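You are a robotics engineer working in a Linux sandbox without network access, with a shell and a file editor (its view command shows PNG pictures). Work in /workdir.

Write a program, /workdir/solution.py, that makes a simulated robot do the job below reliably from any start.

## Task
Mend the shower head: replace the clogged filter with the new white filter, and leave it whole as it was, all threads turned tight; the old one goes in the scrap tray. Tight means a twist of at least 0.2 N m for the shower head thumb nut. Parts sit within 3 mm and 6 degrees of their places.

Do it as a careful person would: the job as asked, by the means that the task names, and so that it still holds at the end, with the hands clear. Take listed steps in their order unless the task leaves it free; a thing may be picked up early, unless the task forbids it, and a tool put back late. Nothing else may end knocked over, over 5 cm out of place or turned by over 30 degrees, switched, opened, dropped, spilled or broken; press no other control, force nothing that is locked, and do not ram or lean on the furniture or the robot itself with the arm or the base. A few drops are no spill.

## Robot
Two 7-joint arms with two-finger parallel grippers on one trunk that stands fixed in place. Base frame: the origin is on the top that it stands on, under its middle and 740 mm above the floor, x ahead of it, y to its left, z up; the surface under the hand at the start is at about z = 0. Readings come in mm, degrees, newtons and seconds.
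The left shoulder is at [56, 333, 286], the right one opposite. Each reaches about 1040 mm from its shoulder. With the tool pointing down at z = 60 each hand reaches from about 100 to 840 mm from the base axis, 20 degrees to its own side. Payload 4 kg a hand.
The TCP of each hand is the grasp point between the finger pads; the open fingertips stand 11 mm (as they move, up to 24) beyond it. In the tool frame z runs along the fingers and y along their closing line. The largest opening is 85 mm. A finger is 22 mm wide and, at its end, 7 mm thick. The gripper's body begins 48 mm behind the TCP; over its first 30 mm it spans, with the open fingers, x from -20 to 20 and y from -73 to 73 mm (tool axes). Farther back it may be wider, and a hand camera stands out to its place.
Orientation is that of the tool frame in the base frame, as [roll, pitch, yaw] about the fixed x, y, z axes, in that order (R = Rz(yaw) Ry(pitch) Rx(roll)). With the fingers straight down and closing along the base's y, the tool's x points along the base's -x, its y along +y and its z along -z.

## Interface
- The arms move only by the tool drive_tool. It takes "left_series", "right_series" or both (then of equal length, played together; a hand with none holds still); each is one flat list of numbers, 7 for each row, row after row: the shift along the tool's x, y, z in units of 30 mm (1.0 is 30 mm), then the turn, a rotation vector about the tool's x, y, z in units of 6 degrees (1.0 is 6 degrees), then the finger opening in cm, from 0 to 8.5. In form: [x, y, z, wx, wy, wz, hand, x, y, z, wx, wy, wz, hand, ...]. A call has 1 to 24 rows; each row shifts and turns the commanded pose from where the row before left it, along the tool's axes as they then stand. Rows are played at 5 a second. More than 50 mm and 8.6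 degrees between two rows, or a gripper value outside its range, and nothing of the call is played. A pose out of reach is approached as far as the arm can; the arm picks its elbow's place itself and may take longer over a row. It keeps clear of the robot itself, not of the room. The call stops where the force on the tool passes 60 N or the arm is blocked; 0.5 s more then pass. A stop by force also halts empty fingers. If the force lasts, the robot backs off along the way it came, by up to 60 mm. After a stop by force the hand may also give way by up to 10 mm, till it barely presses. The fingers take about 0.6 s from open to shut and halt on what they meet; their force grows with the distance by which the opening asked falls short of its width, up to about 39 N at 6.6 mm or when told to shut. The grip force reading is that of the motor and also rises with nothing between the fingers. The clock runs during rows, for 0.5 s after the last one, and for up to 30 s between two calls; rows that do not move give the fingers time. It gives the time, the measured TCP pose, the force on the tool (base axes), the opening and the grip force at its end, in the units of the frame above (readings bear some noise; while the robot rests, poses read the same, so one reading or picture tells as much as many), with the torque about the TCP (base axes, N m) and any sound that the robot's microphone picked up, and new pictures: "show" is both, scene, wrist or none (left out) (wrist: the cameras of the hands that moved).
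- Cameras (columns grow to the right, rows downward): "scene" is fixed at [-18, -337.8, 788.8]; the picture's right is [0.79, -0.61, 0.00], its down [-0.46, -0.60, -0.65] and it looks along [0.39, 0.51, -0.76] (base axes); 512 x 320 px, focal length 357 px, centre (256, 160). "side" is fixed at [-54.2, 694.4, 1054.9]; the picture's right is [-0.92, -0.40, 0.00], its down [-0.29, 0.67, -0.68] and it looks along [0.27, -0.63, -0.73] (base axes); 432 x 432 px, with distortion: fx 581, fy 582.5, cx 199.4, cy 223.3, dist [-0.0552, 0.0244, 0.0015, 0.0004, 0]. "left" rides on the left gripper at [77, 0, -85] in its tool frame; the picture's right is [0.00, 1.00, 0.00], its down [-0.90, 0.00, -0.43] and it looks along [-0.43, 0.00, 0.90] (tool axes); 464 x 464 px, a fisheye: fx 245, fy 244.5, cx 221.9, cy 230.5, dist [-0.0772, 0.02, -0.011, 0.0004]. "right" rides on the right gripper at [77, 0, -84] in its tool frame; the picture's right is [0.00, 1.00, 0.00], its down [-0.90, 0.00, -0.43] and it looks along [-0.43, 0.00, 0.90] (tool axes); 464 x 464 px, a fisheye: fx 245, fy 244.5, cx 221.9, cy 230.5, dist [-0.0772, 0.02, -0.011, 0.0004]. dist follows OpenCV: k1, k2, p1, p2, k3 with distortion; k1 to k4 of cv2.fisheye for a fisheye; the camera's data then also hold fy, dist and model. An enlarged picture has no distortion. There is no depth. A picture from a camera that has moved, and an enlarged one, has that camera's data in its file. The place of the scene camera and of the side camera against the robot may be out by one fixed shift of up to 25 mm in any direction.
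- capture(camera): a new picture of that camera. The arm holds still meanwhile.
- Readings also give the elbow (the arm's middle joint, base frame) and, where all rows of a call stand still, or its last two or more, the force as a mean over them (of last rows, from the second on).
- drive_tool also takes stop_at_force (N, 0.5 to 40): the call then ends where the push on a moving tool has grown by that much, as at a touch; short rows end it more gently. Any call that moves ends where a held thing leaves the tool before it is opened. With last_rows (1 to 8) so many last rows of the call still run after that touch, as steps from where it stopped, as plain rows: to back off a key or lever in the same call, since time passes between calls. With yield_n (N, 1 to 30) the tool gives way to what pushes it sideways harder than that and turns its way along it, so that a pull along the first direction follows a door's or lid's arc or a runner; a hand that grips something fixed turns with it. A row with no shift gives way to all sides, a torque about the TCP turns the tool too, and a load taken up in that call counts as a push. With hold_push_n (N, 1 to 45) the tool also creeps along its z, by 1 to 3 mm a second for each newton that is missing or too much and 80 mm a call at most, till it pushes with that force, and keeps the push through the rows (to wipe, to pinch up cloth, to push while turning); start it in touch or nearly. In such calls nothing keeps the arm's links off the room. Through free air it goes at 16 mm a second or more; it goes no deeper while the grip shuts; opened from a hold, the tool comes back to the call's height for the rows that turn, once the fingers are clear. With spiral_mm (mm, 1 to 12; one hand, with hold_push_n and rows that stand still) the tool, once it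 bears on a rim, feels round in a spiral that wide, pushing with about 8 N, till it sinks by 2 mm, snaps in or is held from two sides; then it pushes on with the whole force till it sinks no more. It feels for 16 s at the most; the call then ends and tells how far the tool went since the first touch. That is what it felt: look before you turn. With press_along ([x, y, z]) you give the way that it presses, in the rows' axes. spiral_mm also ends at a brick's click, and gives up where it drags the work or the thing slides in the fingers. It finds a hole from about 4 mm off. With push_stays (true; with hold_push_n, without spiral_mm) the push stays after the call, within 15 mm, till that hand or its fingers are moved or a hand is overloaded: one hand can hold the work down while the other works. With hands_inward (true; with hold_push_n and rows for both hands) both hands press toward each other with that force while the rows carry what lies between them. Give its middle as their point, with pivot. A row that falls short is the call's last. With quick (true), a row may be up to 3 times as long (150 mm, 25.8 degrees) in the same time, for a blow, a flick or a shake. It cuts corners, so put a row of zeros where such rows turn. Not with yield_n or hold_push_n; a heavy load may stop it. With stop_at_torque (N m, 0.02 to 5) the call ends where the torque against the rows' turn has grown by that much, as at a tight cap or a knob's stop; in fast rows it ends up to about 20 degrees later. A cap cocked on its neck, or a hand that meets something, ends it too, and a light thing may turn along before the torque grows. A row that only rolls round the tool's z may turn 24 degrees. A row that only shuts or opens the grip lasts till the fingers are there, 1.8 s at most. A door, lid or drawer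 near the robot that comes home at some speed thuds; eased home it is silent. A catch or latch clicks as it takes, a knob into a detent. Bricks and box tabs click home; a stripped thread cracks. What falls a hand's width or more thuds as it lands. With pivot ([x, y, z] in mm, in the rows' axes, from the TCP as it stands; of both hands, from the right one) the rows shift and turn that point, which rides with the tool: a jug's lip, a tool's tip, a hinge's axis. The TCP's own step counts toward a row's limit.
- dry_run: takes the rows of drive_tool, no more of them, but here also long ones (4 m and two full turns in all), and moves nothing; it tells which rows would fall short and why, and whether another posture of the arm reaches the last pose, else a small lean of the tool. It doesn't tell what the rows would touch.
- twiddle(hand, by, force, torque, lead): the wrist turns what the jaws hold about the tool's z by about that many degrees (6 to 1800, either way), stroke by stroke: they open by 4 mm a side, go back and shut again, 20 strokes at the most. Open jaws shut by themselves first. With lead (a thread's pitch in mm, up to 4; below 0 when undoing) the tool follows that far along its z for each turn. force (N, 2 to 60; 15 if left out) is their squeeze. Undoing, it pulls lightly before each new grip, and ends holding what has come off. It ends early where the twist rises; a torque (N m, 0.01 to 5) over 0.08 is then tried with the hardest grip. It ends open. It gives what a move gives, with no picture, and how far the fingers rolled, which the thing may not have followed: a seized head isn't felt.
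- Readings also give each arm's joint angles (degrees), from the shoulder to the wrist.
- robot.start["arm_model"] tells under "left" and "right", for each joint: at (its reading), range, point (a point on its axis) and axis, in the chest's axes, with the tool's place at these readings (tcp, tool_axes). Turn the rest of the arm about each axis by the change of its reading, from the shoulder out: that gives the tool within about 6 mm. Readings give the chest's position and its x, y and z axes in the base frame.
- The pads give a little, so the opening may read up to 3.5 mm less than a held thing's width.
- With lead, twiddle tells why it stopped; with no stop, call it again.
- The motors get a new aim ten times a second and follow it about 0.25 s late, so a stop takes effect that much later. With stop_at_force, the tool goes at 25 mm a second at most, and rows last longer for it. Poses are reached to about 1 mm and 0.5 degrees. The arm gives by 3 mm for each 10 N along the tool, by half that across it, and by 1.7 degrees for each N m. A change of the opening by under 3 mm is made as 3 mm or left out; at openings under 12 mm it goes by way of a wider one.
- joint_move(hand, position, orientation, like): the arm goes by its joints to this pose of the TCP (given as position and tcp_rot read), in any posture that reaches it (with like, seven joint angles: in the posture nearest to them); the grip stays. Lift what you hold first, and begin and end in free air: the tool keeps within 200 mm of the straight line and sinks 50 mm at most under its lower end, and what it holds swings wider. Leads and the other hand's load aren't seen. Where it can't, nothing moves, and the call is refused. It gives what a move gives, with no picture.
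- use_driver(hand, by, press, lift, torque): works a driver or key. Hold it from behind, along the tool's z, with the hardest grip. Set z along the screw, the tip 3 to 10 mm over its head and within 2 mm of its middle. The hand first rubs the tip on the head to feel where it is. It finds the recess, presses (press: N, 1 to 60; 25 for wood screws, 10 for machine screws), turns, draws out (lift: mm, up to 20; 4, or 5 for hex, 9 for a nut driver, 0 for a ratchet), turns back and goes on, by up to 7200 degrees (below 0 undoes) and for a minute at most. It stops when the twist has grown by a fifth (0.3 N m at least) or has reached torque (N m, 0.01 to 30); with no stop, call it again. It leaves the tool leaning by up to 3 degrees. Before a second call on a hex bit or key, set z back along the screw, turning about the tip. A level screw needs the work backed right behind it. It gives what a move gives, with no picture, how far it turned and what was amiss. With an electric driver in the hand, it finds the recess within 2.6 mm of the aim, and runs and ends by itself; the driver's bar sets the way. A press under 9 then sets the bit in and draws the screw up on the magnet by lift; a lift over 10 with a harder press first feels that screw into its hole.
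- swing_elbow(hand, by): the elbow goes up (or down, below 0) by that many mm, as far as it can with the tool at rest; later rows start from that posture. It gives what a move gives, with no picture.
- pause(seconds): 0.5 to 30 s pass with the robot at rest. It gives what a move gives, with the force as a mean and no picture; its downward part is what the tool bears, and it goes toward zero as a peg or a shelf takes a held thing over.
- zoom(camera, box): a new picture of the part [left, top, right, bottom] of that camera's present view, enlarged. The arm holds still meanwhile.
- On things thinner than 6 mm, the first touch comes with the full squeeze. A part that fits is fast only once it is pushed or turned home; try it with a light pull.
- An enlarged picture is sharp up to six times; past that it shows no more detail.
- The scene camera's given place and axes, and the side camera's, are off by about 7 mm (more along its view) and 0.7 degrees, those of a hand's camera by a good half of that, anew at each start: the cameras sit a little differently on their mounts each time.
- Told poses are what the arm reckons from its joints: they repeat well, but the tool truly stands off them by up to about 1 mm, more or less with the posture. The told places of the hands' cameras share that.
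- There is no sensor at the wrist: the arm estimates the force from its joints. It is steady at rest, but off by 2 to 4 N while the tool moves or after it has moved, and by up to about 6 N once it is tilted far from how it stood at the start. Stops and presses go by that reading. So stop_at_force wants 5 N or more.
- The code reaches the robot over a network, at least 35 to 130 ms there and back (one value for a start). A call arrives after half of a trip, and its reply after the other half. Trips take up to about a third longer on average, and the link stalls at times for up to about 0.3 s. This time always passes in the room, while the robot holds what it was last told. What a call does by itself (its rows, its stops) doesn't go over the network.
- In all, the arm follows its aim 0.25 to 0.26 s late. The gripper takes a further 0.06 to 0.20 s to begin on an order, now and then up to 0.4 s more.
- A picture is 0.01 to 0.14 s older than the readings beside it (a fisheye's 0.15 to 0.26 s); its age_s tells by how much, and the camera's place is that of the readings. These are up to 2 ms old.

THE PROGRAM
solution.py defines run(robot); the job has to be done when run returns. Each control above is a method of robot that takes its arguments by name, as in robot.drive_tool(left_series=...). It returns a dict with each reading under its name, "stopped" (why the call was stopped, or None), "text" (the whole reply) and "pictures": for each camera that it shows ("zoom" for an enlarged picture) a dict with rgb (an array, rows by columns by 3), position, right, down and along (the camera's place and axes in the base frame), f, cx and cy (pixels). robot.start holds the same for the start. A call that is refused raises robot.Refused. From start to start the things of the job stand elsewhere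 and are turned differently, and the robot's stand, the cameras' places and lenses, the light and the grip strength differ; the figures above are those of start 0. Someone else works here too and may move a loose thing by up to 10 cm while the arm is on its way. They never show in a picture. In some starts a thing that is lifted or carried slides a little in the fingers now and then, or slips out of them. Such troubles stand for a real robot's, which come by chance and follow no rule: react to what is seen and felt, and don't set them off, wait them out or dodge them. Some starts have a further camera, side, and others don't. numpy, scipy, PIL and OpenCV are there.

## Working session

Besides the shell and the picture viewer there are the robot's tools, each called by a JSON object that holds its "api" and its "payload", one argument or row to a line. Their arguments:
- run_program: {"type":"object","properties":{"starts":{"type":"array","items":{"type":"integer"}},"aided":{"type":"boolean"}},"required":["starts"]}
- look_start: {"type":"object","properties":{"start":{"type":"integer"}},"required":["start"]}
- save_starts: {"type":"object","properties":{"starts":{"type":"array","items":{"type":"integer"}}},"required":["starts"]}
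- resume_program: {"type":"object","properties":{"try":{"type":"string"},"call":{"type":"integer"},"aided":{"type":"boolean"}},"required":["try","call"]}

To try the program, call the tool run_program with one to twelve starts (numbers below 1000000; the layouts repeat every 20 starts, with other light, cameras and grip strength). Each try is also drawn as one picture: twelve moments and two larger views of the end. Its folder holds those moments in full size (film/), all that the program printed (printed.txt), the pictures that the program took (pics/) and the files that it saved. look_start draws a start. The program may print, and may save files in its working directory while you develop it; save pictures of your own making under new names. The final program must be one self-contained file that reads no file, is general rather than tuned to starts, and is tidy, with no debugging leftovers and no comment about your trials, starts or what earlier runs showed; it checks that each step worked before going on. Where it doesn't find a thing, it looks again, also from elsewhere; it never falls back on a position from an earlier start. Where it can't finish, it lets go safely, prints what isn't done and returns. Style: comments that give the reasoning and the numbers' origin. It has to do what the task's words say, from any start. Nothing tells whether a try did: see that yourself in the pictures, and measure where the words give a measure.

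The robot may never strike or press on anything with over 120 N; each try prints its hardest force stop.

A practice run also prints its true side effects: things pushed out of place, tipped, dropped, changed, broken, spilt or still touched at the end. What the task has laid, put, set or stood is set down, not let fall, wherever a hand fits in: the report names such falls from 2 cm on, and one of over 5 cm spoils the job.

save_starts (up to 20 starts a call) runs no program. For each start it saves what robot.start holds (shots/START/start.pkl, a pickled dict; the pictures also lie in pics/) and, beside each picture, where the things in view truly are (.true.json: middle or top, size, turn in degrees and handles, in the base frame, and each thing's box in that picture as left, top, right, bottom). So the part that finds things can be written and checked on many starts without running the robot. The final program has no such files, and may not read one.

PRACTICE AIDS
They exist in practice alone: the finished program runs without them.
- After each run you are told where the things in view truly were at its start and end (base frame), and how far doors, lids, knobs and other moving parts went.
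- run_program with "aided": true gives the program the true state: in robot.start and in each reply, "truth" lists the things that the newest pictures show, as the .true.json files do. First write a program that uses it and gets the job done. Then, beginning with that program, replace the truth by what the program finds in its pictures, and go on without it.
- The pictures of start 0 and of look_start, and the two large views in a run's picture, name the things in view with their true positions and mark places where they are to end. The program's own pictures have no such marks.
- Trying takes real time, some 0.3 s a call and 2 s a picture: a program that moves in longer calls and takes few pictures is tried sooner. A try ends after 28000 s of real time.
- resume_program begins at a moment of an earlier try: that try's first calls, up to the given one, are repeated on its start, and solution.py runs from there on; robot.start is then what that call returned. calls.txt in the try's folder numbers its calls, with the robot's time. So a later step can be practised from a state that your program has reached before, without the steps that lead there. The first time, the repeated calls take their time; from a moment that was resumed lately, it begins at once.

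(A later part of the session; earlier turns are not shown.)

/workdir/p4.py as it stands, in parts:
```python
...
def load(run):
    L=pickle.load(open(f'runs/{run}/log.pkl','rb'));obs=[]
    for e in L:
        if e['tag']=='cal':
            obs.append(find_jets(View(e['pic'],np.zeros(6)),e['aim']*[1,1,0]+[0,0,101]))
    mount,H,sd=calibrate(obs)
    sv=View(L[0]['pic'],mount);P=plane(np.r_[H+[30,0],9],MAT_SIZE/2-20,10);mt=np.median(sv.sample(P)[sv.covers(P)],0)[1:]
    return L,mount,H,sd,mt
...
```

```bash
cd /workdir && python3 -c "
import pickle
S=pickle.load(open('shots/0/start.pkl','rb'));print(S['arm_model']['left'])"; for s in 7 10; do grep -E "^(loosen|down|up)" runs/009_start$s/printed.txt | cut -c1-150 | head -20; done; grep -E "^(push|helix|open|regrip)" runs/008_start7/printed.txt | cut -c1-200; tail -5 runs/008_start7/printed.txt
```

```text
{'at': [-53.03, 31.44, -87.68, 89.08, 31.47, 89.48, 145.45], 'range': [[-175.0, 175.0], [-126.0, 126.0], [-175.0, 175.0], [2.0, 145.0], [-175.0, 175.0], [-117.0, 117.0], [-175.0, 175.0]], 'point': [[60.0, 330.0, -128.3], [55.7, 333.2, 0.0], [116.6, 424.7, 179.5], [179.5, 507.9, 362.3], [348.2, 385.3, 364.1], [435.4, 325.2, 363.3], [435.6, 325.0, 195.9]], 'axis': [[0.0, 0.0, -1.0], [-0.7989, 0.6014, 0.0], [0.3137, 0.4167, 0.8532], [0.4804, 0.7054, -0.5212], [0.824, -0.5666, -0.0075], [0.5666, 0.824, 0.001], [0.0019, -0.0001, -1.0]], 'slides': [False, False, False, False, False, False, False], 'tcp': [435.9, 325.0, 53.8], 'tool_axes': [[-1.0, -0.0006, -0.0019], [-0.0006, 1.0, -0.0001], [0.0019, -0.0001, -1.0]]}
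loosen t 16.9 yaw -148.6 z 127.7 cmdz 127.5 M [-0.03, -0.09, 0.3] F [0.1, 1.1, -0.5] [0.13, 1.17, -0.49] w 25.6 28.0  []
loosen t 18.1 yaw -146.3 z 127.7 cmdz 127.5 M [-0.02, -0.26, 0.11] F [-0.5, 1.0, -0.7] [-0.46, 1.08, -0.52] w 25.6 29.0  []
loosen t 19.3 yaw -144.5 z 127.7 cmdz 127.5 M [-0.19, -0.2, 0.11] F [-0.6, 1.1, -0.5] [-0.68, 1.0, -0.48] w 25.6 28.2  []
loosen t 20.6 yaw -142.3 z 127.7 cmdz 127.5 M [-0.14, -0.11, 0.11] F [-0.3, 0.9, -0.9] [-0.23, 0.98, -0.76] w 25.6 27.9  []
loosen t 21.9 yaw -140.4 z 127.7 cmdz 127.5 M [-0.16, -0.08, 0.14] F [0.0, 1.5, -0.8] [0.07, 1.53, -0.79] w 25.2 27.1  []
loosen t 23.1 yaw -138.2 z 127.7 cmdz 127.5 M [-0.2, 0.0, 0.09] F [0.7, 1.5, -0.9] [0.79, 1.49, -0.83] w 25.2 26.9  []
loosen t 24.4 yaw -136.5 z 127.7 cmdz 127.5 M [-0.3, 0.08, 0.15] F [0.8, 1.4, -0.8] [0.84, 1.3, -0.79] w 25.2 27.1  []
loosen t 25.6 yaw -134.2 z 127.7 cmdz 127.5 M [-0.25, 0.07, 0.27] F [0.4, 1.4, -0.8] [0.44, 1.44, -0.73] w 25.2 27.1  []
loosen t 26.9 yaw -132.1 z 127.7 cmdz 127.5 M [-0.11, 0.08, 0.22] F [0.1, 1.4, -1.0] [0.03, 1.38, -1.09] w 25.2 26.9  []
loosen t 28.1 yaw -130.3 z 127.7 cmdz 127.5 M [-0.14, 0.13, 0.25] F [0.1, 1.5, -0.6] [0.13, 1.58, -0.69] w 25.2 26.6  []
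up t 127.8 yaw 89.6 z 148.6 cmdz 148.3 M [0.02, 0.15, 0.11] F [0.4, 0.4, -2.2] [0.4, 0.38, -2.12] w 26.6 29.5  []
down t 131.0 yaw 89.6 z 140.3 cmdz 140.3 M [-0.07, -0.19, 0.24] F [-0.7, 0.5, -2.0] [-0.67, 0.53, -2.02] w 26.6 29.1  []
down t 132.5 yaw 89.6 z 139.5 cmdz 139.3 M [-0.13, -0.14, 0.24] F [-0.5, 0.6, -1.7] [-0.53, 0.66, -1.79] w 26.6 29.4  []
down t 133.9 yaw 89.6 z 138.1 cmdz 138.3 M [-0.13, -0.14, 0.27] F [-0.8, 0.2, -1.5] [-0.82, 0.17, -1.53] w 26.6 29.9  []
down t 135.4 yaw 89.6 z 136.6 cmdz 137.3 M [-0.2, -0.08, 0.29] F [-0.9, 0.5, -3.4] [-0.9, 0.27, -2.85] w 26.6 29.0  []
down t 136.8 yaw 89.6 z 136.6 cmdz 136.3 M [-0.19, -0.12, 0.3] F [-1.0, 0.4, -1.1] [-1.12, 0.44, -1.67] w 26.6 29.3  []
down t 138.3 yaw 89.5 z 136.6 cmdz 135.3 M [-0.2, -0.09, 0.31] F [-1.6, 0.6, 1.9] [-1.78, 0.46, 1.97] w 26.6 29.6  []
down t 139.7 yaw 89.5 z 136.6 cmdz 134.3 M [-0.18, -0.07, 0.31] F [-1.9, 0.8, 4.6] [-1.96, 0.78, 4.55] w 26.6 29.5  []
down t 141.1 yaw 89.5 z 136.6 cmdz 133.3 M [-0.17, -0.05, 0.3] F [-2.4, 1.0, 7.4] [-2.42, 0.98, 7.42] w 26.6 28.8  []
loosen t 250.3 yaw -139.1 z 126.0 cmdz 126.0 M [-0.04, 0.02, 0.26] F [-1.2, 0.1, -0.3] [-1.15, -0.04, -0.18] w 26.6 36.9  []
loosen t 17.9 yaw -148.2 z 127.9 cmdz 127.4 M [0.21, 0.09, 0.06] F [-0.3, -1.7, 1.2] [-0.41, -1.54, 1.26] w 26.0 41.0  []
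loosen t 19.1 yaw -146.1 z 127.9 cmdz 127.4 M [0.14, -0.15, -0.07] F [-2.1, -1.2, 1.5] [-1.99, -1.19, 1.48] w 26.0 40.8  []
loosen t 20.4 yaw -144.4 z 127.9 cmdz 127.4 M [0.23, -0.12, -0.09] F [-1.7, -2.0, 2.6] [-1.72, -1.99, 2.81] w 26.0 40.8  []
loosen t 21.6 yaw -142.1 z 127.9 cmdz 127.4 M [-0.1, -0.22, -0.07] F [-2.3, -0.1, 0.6] [-2.29, 0.0, 0.62] w 26.0 41.4  []
loosen t 22.9 yaw -140.3 z 127.9 cmdz 127.4 M [0.47, 0.01, -0.01] F [-2.2, -3.7, -0.1] [-2.67, -4.23, -0.05] w 26.0 41.6  []
loosen t 24.1 yaw -137.9 z 127.9 cmdz 127.4 M [0.1, -0.06, -0.01] F [-1.2, -0.6, 2.0] [-1.2, -0.99, 1.98] w 26.0 40.9  []
loosen t 25.3 yaw -136.0 z 127.9 cmdz 127.4 M [0.14, -0.14, -0.01] F [-1.9, -1.3, 1.8] [-1.86, -1.13, 1.77] w 26.0 40.7  []
loosen t 26.6 yaw -134.1 z 127.9 cmdz 127.4 M [-0.04, -0.15, 0.07] F [-1.5, 0.5, 0.4] [-1.33, 0.53, 0.61] w 26.0 41.3  []
loosen t 27.8 yaw -131.8 z 127.9 cmdz 127.4 M [-0.03, 0.1, 0.16] F [0.4, 0.0, 2.4] [0.43, 0.29, 2.22] w 26.0 41.3  []
loosen t 29.7 yaw -130.2 z 128.0 cmdz 127.4 M [0.01, 0.18, -0.02] F [0.6, 0.6, -0.3] [-0.18, 0.37, 0.01] w 26.9 42.0  []
up t 127.0 yaw 90.0 z 148.1 cmdz 148.2 M [-0.09, 0.06, 0.08] F [-0.2, 0.8, 0.5] [-0.11, 0.63, 0.65] w 26.9 32.5  []
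down t 130.2 yaw 90.0 z 140.6 cmdz 140.2 M [0.33, -0.22, 0.27] F [-1.4, -2.0, -0.9] [-1.41, -2.0, -0.95] w 26.9 32.1  []
down t 131.7 yaw 90.0 z 139.5 cmdz 139.2 M [0.09, -0.01, 0.2] F [-0.4, -1.2, 0.8] [-0.5, -1.15, 0.78] w 26.9 32.4  []
down t 133.1 yaw 90.0 z 138.3 cmdz 138.2 M [0.22, 0.02, 0.12] F [-0.7, -1.9, 1.0] [-0.69, -1.54, 1.2] w 26.9 32.0  []
down t 134.6 yaw 90.0 z 136.7 cmdz 137.2 M [0.53, 0.32, 0.14] F [0.2, -3.2, -0.3] [0.24, -3.31, -0.23] w 26.9 32.6  []
down t 136.1 yaw 90.0 z 136.7 cmdz 136.2 M [0.53, 0.28, 0.14] F [0.3, -3.3, 1.3] [0.33, -3.41, 1.21] w 26.9 32.0  []
down t 137.5 yaw 90.0 z 136.6 cmdz 135.2 M [0.54, 0.32, 0.14] F [0.2, -3.5, 4.2] [0.17, -3.5, 4.16] w 26.9 32.2  []
down t 139.0 yaw 90.0 z 136.6 cmdz 134.2 M [0.56, 0.34, 0.13] F [-0.3, -3.6, 7.2] [-0.35, -3.6, 7.16] w 26.9 32.4  []
down t 140.5 yaw 90.0 z 136.6 cmdz 133.2 M [0.58, 0.36, 0.12] F [-0.9, -3.8, 10.0] [-0.94, -3.72, 10.11] w 26.9 32.1  []
loosen t 268.4 yaw 41.3 z 128.1 cmdz 127.7 M [-0.1, -0.03, 0.11] F [-1.7, 1.0, -0.1] [-1.78, 0.88, 0.01] w 26.3 41.4  []
helix t 200.8 cmd [329.6 159.2  92.2] err [ 0.4 -0.1 -0.1] [0.1 0.  0.4] F [-0.5, 0.2, -1.9] M [-0.01, 0.08, 0.1] w 40.0 g 37.0 J [ 21  24 -14 127  11  30  46] 
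helix t 204.0 cmd [329.6 159.2 110.2] err [ 0.6 -0.5 -0.1] [ 0.1 -0.2  0.2] F [0.0, 0.6, -3.3] M [-0.09, 0.13, 0.28] w 40.0 g 36.9 J [ 86  46  85 128 -55  62 -59] 
open mid t 205.9 cmd [329.6 159.2 110.2] err [ 0.5 -0.3 -0.1] [-0.  -0.1  0.3] F [-0.1, 0.4, -1.5] M [-0.05, 0.13, 0.27] w 54.7 g 0.0 J [ 86  46  85 128 -55  62 -59] 
open mid later t 207.8 cmd [329.6 159.2 110.2] err [ 0.5 -0.3 -0.1] [-0.  -0.1  0.3] F [-0.2, 0.4, -1.5] M [-0.04, 0.12, 0.27] w 54.7 g 0.2 J [ 86  46  85 128 -55  62 -59] 
regrip t 209.3 cmd [329.6 159.2 110.2] err [ 0.4 -0.3 -0.1] [-0.  -0.1  0.3] F [-0.2, 0.4, -1.4] M [-0.05, 0.12, 0.28] w 40.0 g 37.0 J [ 86  46  85 128 -55  62 -59] 
push t 211.2 cmd [329.6 159.2 107.2] err [0.5 0.1 1.7] [-0.1 -0.2  0.3] F [-0.5, -0.3, 4.4] M [-0.01, 0.09, 0.34] w 40.0 g 37.0 J [ 86  46  85 128 -55  62 -59] 
push t 213.1 cmd [329.6 159.2 104.2] err [1.3 0.3 2.3] [-0.1 -0.3  0.3] F [-1.0, -0.1, 5.6] M [-0.01, 0.05, 0.41] w 40.0 g 37.6 J [ 86  46  85 128 -56  61 -59] 
push t 214.9 cmd [329.6 159.2 101.2] err [1.1 0.1 2.9] [-0.2 -0.2  0.2] F [0.4, 0.0, 5.5] M [0.0, 0.05, 0.36] w 40.0 g 37.8 J [ 86  47  84 128 -56  61 -58] 
push t 216.8 cmd [329.6 159.2  98.2] err [0.9 0.3 2.2] [-0.1 -0.2  0.3] F [0.4, -0.5, 5.2] M [0.02, 0.03, 0.39] w 40.0 g 37.2 J [ 85  47  84 129 -57  60 -58] 
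pushed t 216.8 cmd [329.6 159.2  98.2] err [0.9 0.3 2.2] [-0.1 -0.2  0.3] F [0.4, -0.5, 5.2] M [0.02, 0.03, 0.39] w 40.0 g 37.2 J [ 85  47  84 129 -57  60 -58] 
           ~~~~~~~~~~~~^^
Refused: row 1 steps farther than a row can; nothing moved
```

```bash
cd /workdir && for s in 7 10; do grep -E "^(loosen|turn|hard|more|open|shut|twiddle)" runs/009_start$s/printed.txt | cut -c1-190 | tail -28; echo; done; grep -E "^(turn|shut|jm)" runs/006_start18/printed.txt | cut -c1-200 | head -14
```

```text
turn t 202.4 yaw 64.0 z 128.0 cmdz 128.0 M [-0.01, 0.07, 0.23] F [-0.5, 0.2, -0.4] None w 24.8 20.6 stopped in row 8 (left hand): the torque grew by the amount asked; the commanded pose is n
shut t 206.4 yaw -127.4 z 127.8 cmdz 128.0 M [0.16, 0.08, 0.35] F [0.5, -0.2, -1.2] None w 36.0 0.0  []
turn t 210.0 yaw -7.3 z 126.8 cmdz 127.2 M [-0.15, -0.04, 0.15] F [-0.9, 0.7, -2.3] None w 26.6 27.7  []
shut t 215.5 yaw -127.5 z 127.2 cmdz 127.2 M [0.04, 0.28, 0.42] F [0.1, -0.3, -0.5] [0.12, -0.24, -0.5] w 25.2 20.6  []
turn t 220.1 yaw -7.6 z 126.1 cmdz 126.4 M [-0.19, -0.07, 0.17] F [-1.0, 1.0, -0.6] None w 24.8 20.6  []
shut t 226.7 yaw -127.2 z 126.5 cmdz 126.4 M [-0.12, 0.09, 0.31] F [-0.1, 0.9, -1.3] [-0.09, 0.94, -1.33] w 26.6 28.0  []
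turn t 228.9 yaw 174.8 z 126.0 cmdz 126.0 M [-0.13, 0.06, 0.29] F [0.4, 0.9, -1.5] None w 24.8 21.6 stopped in row 6 (left hand): the torque grew by the amount asked; the commanded pose is n
hard t 231.4 yaw 174.9 z 126.1 cmdz 126.0 M [-0.16, 0.05, 0.31] F [0.4, 0.6, -1.4] [0.47, 0.6, -1.31] w 24.8 45.4  []
more t 232.6 yaw 173.0 z 126.0 cmdz 126.0 M [-0.07, 0.09, 0.27] F [0.5, 0.7, -1.3] [0.57, 0.76, -1.26] w 24.8 44.9  []
more t 233.9 yaw 170.8 z 126.0 cmdz 126.0 M [-0.11, 0.07, 0.22] F [0.5, 1.0, -1.6] [0.6, 1.01, -1.46] w 24.8 44.9  []
more t 235.1 yaw 169.0 z 126.0 cmdz 126.0 M [-0.06, 0.03, 0.22] F [0.6, 0.8, -1.0] [0.61, 0.79, -0.89] w 24.8 45.0  []
more t 236.4 yaw 167.0 z 126.0 cmdz 126.0 M [-0.07, 0.03, 0.24] F [0.3, 0.6, -1.1] [0.26, 0.6, -1.13] w 24.8 44.8  []
more t 237.8 yaw 165.0 z 126.0 cmdz 126.0 M [-0.07, -0.03, 0.27] F [-0.3, 0.8, -1.6] [-0.2, 0.73, -1.46] w 24.8 44.6  []
more t 239.0 yaw 162.8 z 126.0 cmdz 126.0 M [0.04, -0.06, 0.25] F [-0.5, 0.6, -1.7] [-0.48, 0.65, -1.68] w 24.8 45.0  []
more t 240.2 yaw 161.0 z 126.0 cmdz 126.0 M [-0.12, -0.1, 0.23] F [-0.4, 1.0, -1.4] [-0.37, 0.91, -1.54] w 24.8 45.2  []
more t 241.5 yaw 158.7 z 126.0 cmdz 126.0 M [-0.07, -0.13, 0.29] F [-0.8, 0.4, -2.1] [-0.76, 0.3, -2.07] w 24.8 45.4  []
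open t 243.9 yaw 158.7 z 126.0 cmdz 126.0 M [-0.08, -0.14, 0.3] F [-0.8, 0.5, -2.3] [-0.77, 0.54, -2.31] w 35.6 0.0  []
shut t 249.1 yaw -141.3 z 126.0 cmdz 126.0 M [-0.06, -0.04, 0.32] F [-0.7, 0.4, -0.1] [-0.77, 0.34, -0.11] w 26.6 37.2  []
loosen t 250.3 yaw -139.1 z 126.0 cmdz 126.0 M [-0.04, 0.02, 0.26] F [-1.2, 0.1, -0.3] [-1.15, -0.04, -0.18] w 26.6 36.9  []
loosen t 251.5 yaw -137.3 z 126.0 cmdz 126.0 M [-0.01, -0.03, 0.34] F [-1.0, 0.8, -0.1] [-1.1, 0.72, -0.08] w 26.6 37.2  []
loosen t 252.8 yaw -135.3 z 126.0 cmdz 126.0 M [0.1, 0.0, 0.28] F [-1.0, 0.4, 0.0] [-1.02, 0.38, 0.04] w 26.6 37.0  []
loosen t 254.0 yaw -133.1 z 126.0 cmdz 126.0 M [-0.04, -0.09, 0.31] F [-1.7, 0.6, -0.3] [-1.64, 0.63, -0.4] w 26.6 36.8  []
loosen t 255.2 yaw -131.3 z 126.0 cmdz 126.0 M [-0.12, -0.11, 0.27] F [-1.4, 0.7, -0.1] [-1.43, 0.76, -0.07] w 26.6 37.1  []
loosen t 256.5 yaw -129.0 z 126.0 cmdz 126.0 M [-0.11, -0.14, 0.31] F [-1.7, 1.0, -0.1] [-1.8, 0.93, 0.12] w 26.6 37.3  []
loosen t 257.8 yaw -127.2 z 126.0 cmdz 126.0 M [-0.21, -0.1, 0.22] F [-0.8, 1.3, 0.2] [-0.98, 1.18, 0.3] w 26.6 37.2  []
loosen t 259.0 yaw -126.7 z 126.0 cmdz 126.0 M [-0.3, -0.07, 0.22] F [-1.4, -0.6, 0.5] [-1.1, -0.46, 0.47] w 26.6 37.3  []
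loosen t 260.2 yaw -126.7 z 126.0 cmdz 126.0 M [-0.36, -0.23, 0.22] F [0.0, -0.6, 0.3] [-0.05, -0.79, 0.3] w 26.3 37.4  []
loosen t 261.5 yaw -126.2 z 126.4 cmdz 126.0 M [-0.39, -0.25, 0.2] F [0.6, -1.0, 0.0] [0.62, -1.18, -0.03] w 26.3 37.0  []

shut t 158.7 yaw 90.1 z 133.2 cmdz 133.1 M [-0.18, -0.2, 0.12] F [-2.0, 1.5, -0.5] [-1.38, 1.3, -0.26] w 26.9 32.6  []
turn t 162.8 yaw -149.9 z 132.5 cmdz 132.3 M [-0.11, -0.09, 0.13] F [-0.1, 0.6, 0.1] None w 26.3 32.0  []
shut t 169.3 yaw 90.1 z 133.0 cmdz 132.3 M [-0.08, -0.15, 0.06] F [-3.2, -0.5, 1.9] [-2.55, 0.11, 1.5] w 26.9 33.0  []
turn t 173.2 yaw -150.2 z 132.3 cmdz 131.5 M [-0.05, 0.45, 0.25] F [-0.3, 0.5, -0.6] None w 26.9 33.0  []
shut t 178.7 yaw 90.3 z 132.1 cmdz 131.5 M [0.14, -0.13, 0.05] F [-1.4, -0.2, 0.5] [-1.4, -0.19, 0.52] w 25.2 24.3  []
turn t 182.7 yaw -150.0 z 131.2 cmdz 130.7 M [-0.31, 0.11, 0.18] F [-0.9, 3.2, 1.4] None w 25.2 24.6  []
shut t 188.2 yaw 90.0 z 130.8 cmdz 130.7 M [-0.2, -0.06, 0.03] F [0.0, 0.4, 1.6] [0.08, -0.1, 1.2] w 26.9 32.7  []
turn t 193.7 yaw -149.9 z 129.7 cmdz 129.9 M [0.16, 0.09, 0.15] F [-1.4, 0.2, 0.8] None w 26.3 31.7  []
shut t 199.1 yaw 90.0 z 129.7 cmdz 129.9 M [0.02, -0.07, 0.11] F [-1.8, -0.4, 0.9] [-2.04, -0.35, 0.92] w 26.9 36.7  []
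turn t 202.8 yaw -149.9 z 129.4 cmdz 129.1 M [0.1, 0.05, 0.15] F [0.1, 0.5, -1.4] None w 26.9 36.0  []
shut t 208.0 yaw 90.0 z 129.8 cmdz 129.1 M [0.03, 0.17, 0.12] F [-2.1, -1.8, 1.9] [-1.93, -1.22, 1.41] w 24.9 24.2  []
turn t 211.4 yaw -149.9 z 128.9 cmdz 128.3 M [0.13, 0.12, 0.12] F [-1.0, 0.0, 1.9] None w 24.9 24.2  []
shut t 216.7 yaw 90.1 z 128.9 cmdz 128.3 M [-0.27, -0.13, 0.19] F [-1.2, 2.2, 1.5] [-0.74, 1.14, 1.26] w 26.9 32.4  []
turn t 220.0 yaw -149.9 z 128.1 cmdz 127.5 M [0.15, 0.03, 0.18] F [-2.4, 0.6, 0.4] None w 26.3 30.4  []
twiddle t 237.5 yaw -5.6 z 127.8 cmdz 127.8 M [-0.18, -0.05, 0.05] F [-1.2, 1.1, 0.1] [-1.21, 1.09, 0.03] w 39.2 0.0 the twist at the wrist rose to the torque asked for []
twiddle t 249.5 yaw -15.3 z 127.8 cmdz 127.8 M [-0.09, 0.12, 0.1] F [-0.4, 1.0, 1.3] [-0.39, 0.97, 1.26] w 38.1 0.2 the twist at the wrist rose to the torque asked for []
twiddle t 261.3 yaw -20.7 z 127.7 cmdz 127.7 M [-0.19, 0.06, 0.08] F [-0.4, 1.0, 1.3] [-0.4, 0.94, 1.32] w 38.1 0.1 the twist at the wrist rose to the torque asked for []
shut t 267.1 yaw 39.2 z 128.1 cmdz 127.7 M [0.17, -0.17, 0.16] F [-1.6, -0.9, 0.7] [-1.57, -0.79, 0.71] w 26.3 40.9  []
loosen t 268.4 yaw 41.3 z 128.1 cmdz 127.7 M [-0.1, -0.03, 0.11] F [-1.7, 1.0, -0.1] [-1.78, 0.88, 0.01] w 26.3 41.4  []
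loosen t 269.8 yaw 43.1 z 128.0 cmdz 127.7 M [-0.08, 0.29, 0.02] F [1.0, 0.7, 2.2] [1.07, 1.03, 2.08] w 26.3 40.9  []
loosen t 271.0 yaw 45.1 z 128.0 cmdz 127.7 M [-0.07, 0.2, 0.02] F [1.5, 0.4, 1.5] [1.46, 0.48, 1.57] w 26.3 40.6  []
loosen t 272.3 yaw 46.6 z 128.0 cmdz 127.7 M [0.25, 0.13, -0.32] F [0.3, -1.8, 1.0] [0.38, -1.48, 0.86] w 26.3 41.9  []
loosen t 273.6 yaw 48.3 z 128.0 cmdz 127.7 M [0.13, -0.17, -0.43] F [-1.9, 0.2, 1.4] [-1.9, 0.19, 1.35] w 26.3 42.2  []
loosen t 274.8 yaw 50.2 z 128.0 cmdz 127.7 M [0.07, 0.0, -0.4] F [-1.0, 0.5, 1.2] [-0.95, 0.61, 1.32] w 26.9 41.7  []
loosen t 276.0 yaw 52.2 z 128.0 cmdz 127.7 M [0.09, 0.33, -0.32] F [1.0, 0.4, 2.3] [0.99, 0.35, 2.2] w 26.9 41.8  []
loosen t 277.3 yaw 54.7 z 128.0 cmdz 127.7 M [-0.08, 0.18, -0.32] F [0.0, 1.2, 1.5] [-0.31, 1.32, 1.37] w 26.9 41.4  []
loosen t 278.5 yaw 56.6 z 128.0 cmdz 127.7 M [0.02, 0.08, -0.24] F [-0.3, 0.2, 1.9] [-0.32, 0.13, 1.9] w 26.9 41.7  []
loosen t 279.8 yaw 58.5 z 128.0 cmdz 127.7 M [0.28, -0.17, -0.17] F [-4.1, -0.2, 0.5] [-3.23, -1.78, 0.87] w 26.9 41.7  []

jm t 13.6 cmd [280.1  50.  330.1] err [0. 0. 0.] [0. 0. 0.] F [-0.5, 0.4, 0.2] M [-0.05, -0.02, -0.15] w 85.2 g 0.0 J [ 61   6  10  95  -1  78 -50] 
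shut t 24.3 cmd [280.  110.  127.5] err [ 0.3 -0.1 -0.1] [0.2 0.1 0.4] F [-0.3, 0.1, -0.3] M [-0.07, -0.1, -0.19] w 25.6 g 36.5 J [ -7  46 -82 125  54  61  46] 
turn t 27.6 cmd [280.  110.  128.3] err [-0.5 -0.6 -0.4] [-0.1 -0.1 -0. ] F [0.1, -0.8, 0.8] M [-0.13, 0.27, -0.02] w 25.2 g 28.6 J [102  41  86 128 -50  60 -76] 
shut t 32.9 cmd [280.  110.  128.3] err [ 0.2 -0.1  0. ] [0.2 0.1 0.1] F [0.3, 1.0, 0.5] M [-0.03, -0.03, 0.07] w 26.8 g 46.2 J [ -8  46 -82 125  54  61  46] 
turn t 36.1 cmd [280.  110.  129.1] err [-0.1 -0.8 -0. ] [-0.2 -0.1 -0.3] F [1.2, 0.6, 0.4] M [-0.23, -0.02, -0.06] w 25.2 g 28.6 J [102  41  86 128 -49  60 -77] 
shut t 41.4 cmd [280.  110.  129.1] err [ 0.3 -0.1  0. ] [ 0.  -0.1  0.1] F [-1.5, 0.9, 0.6] M [-0.15, -0.21, 0.06] w 26.4 g 46.8 J [ -7  46 -82 124  54  62  46] 
turn t 44.6 cmd [280.  110.  129.9] err [-0.1 -0.4 -0.6] [-0.1 -0.1  0.1] F [0.6, -0.2, 1.7] M [-0.19, 0.05, -0.13] w 25.2 g 28.4 J [102  41  86 128 -49  60 -76] 
shut t 50.0 cmd [280.  110.  129.9] err [ 0.5  0.4 -0.3] [ 0.2 -0.1  0. ] F [-0.2, 0.4, 0.5] M [-0.01, -0.11, 0.02] w 26.8 g 47.0 J [ -8  45 -82 125  54  61  46] 
turn t 53.3 cmd [280.  110.  130.7] err [ 0.  -0.7  0.1] [-0.2 -0.1 -0. ] F [1.1, -0.1, 0.1] M [-0.08, -0.12, -0.16] w 25.2 g 29.3 J [102  41  87 128 -49  60 -77] 
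shut t 58.4 cmd [280.  110.  130.7] err [0.8 0.1 0. ] [0.2 0.  0.1] F [-0.8, -0.1, 0.8] M [-0.01, -0.1, -0.1] w 26.4 g 46.2 J [ -8  45 -82 124  54  61  46] 
turn t 62.4 cmd [280.  110.  131.5] err [ 0.   0.5 -0.6] [-0.1 -0.3  0.1] F [-0.1, -1.6, -0.3] M [-0.22, -0.09, -0.1] w 25.2 g 29.6 J [102  40  86 128 -49  60 -76] 
shut t 68.5 cmd [280.  110.  131.5] err [0.5 0.3 0.4] [-0.1 -0.2  0.2] F [-0.7, -0.5, 0.6] M [-0.04, -0.06, -0.05] w 26.4 g 46.7 J [ -7  45 -82 124  53  62  46] 
turn t 71.9 cmd [280.  110.  132.3] err [ 0.3 -0.5  0. ] [ 0.1 -0.2  0. ] F [0.8, -1.0, 0.8] M [-0.08, 0.19, -0.13] w 25.2 g 28.6 J [102  41  87 128 -49  61 -77] 
shut t 77.3 cmd [280.  110.  132.3] err [0.5 0.1 0.4] [-0.1 -0.3 -0. ] F [-1.2, -0.2, 3.1] M [-0.04, -0.17, 0.06] w 26.8 g 46.6 J [ -7  45 -82 124  53  62  46] 
```

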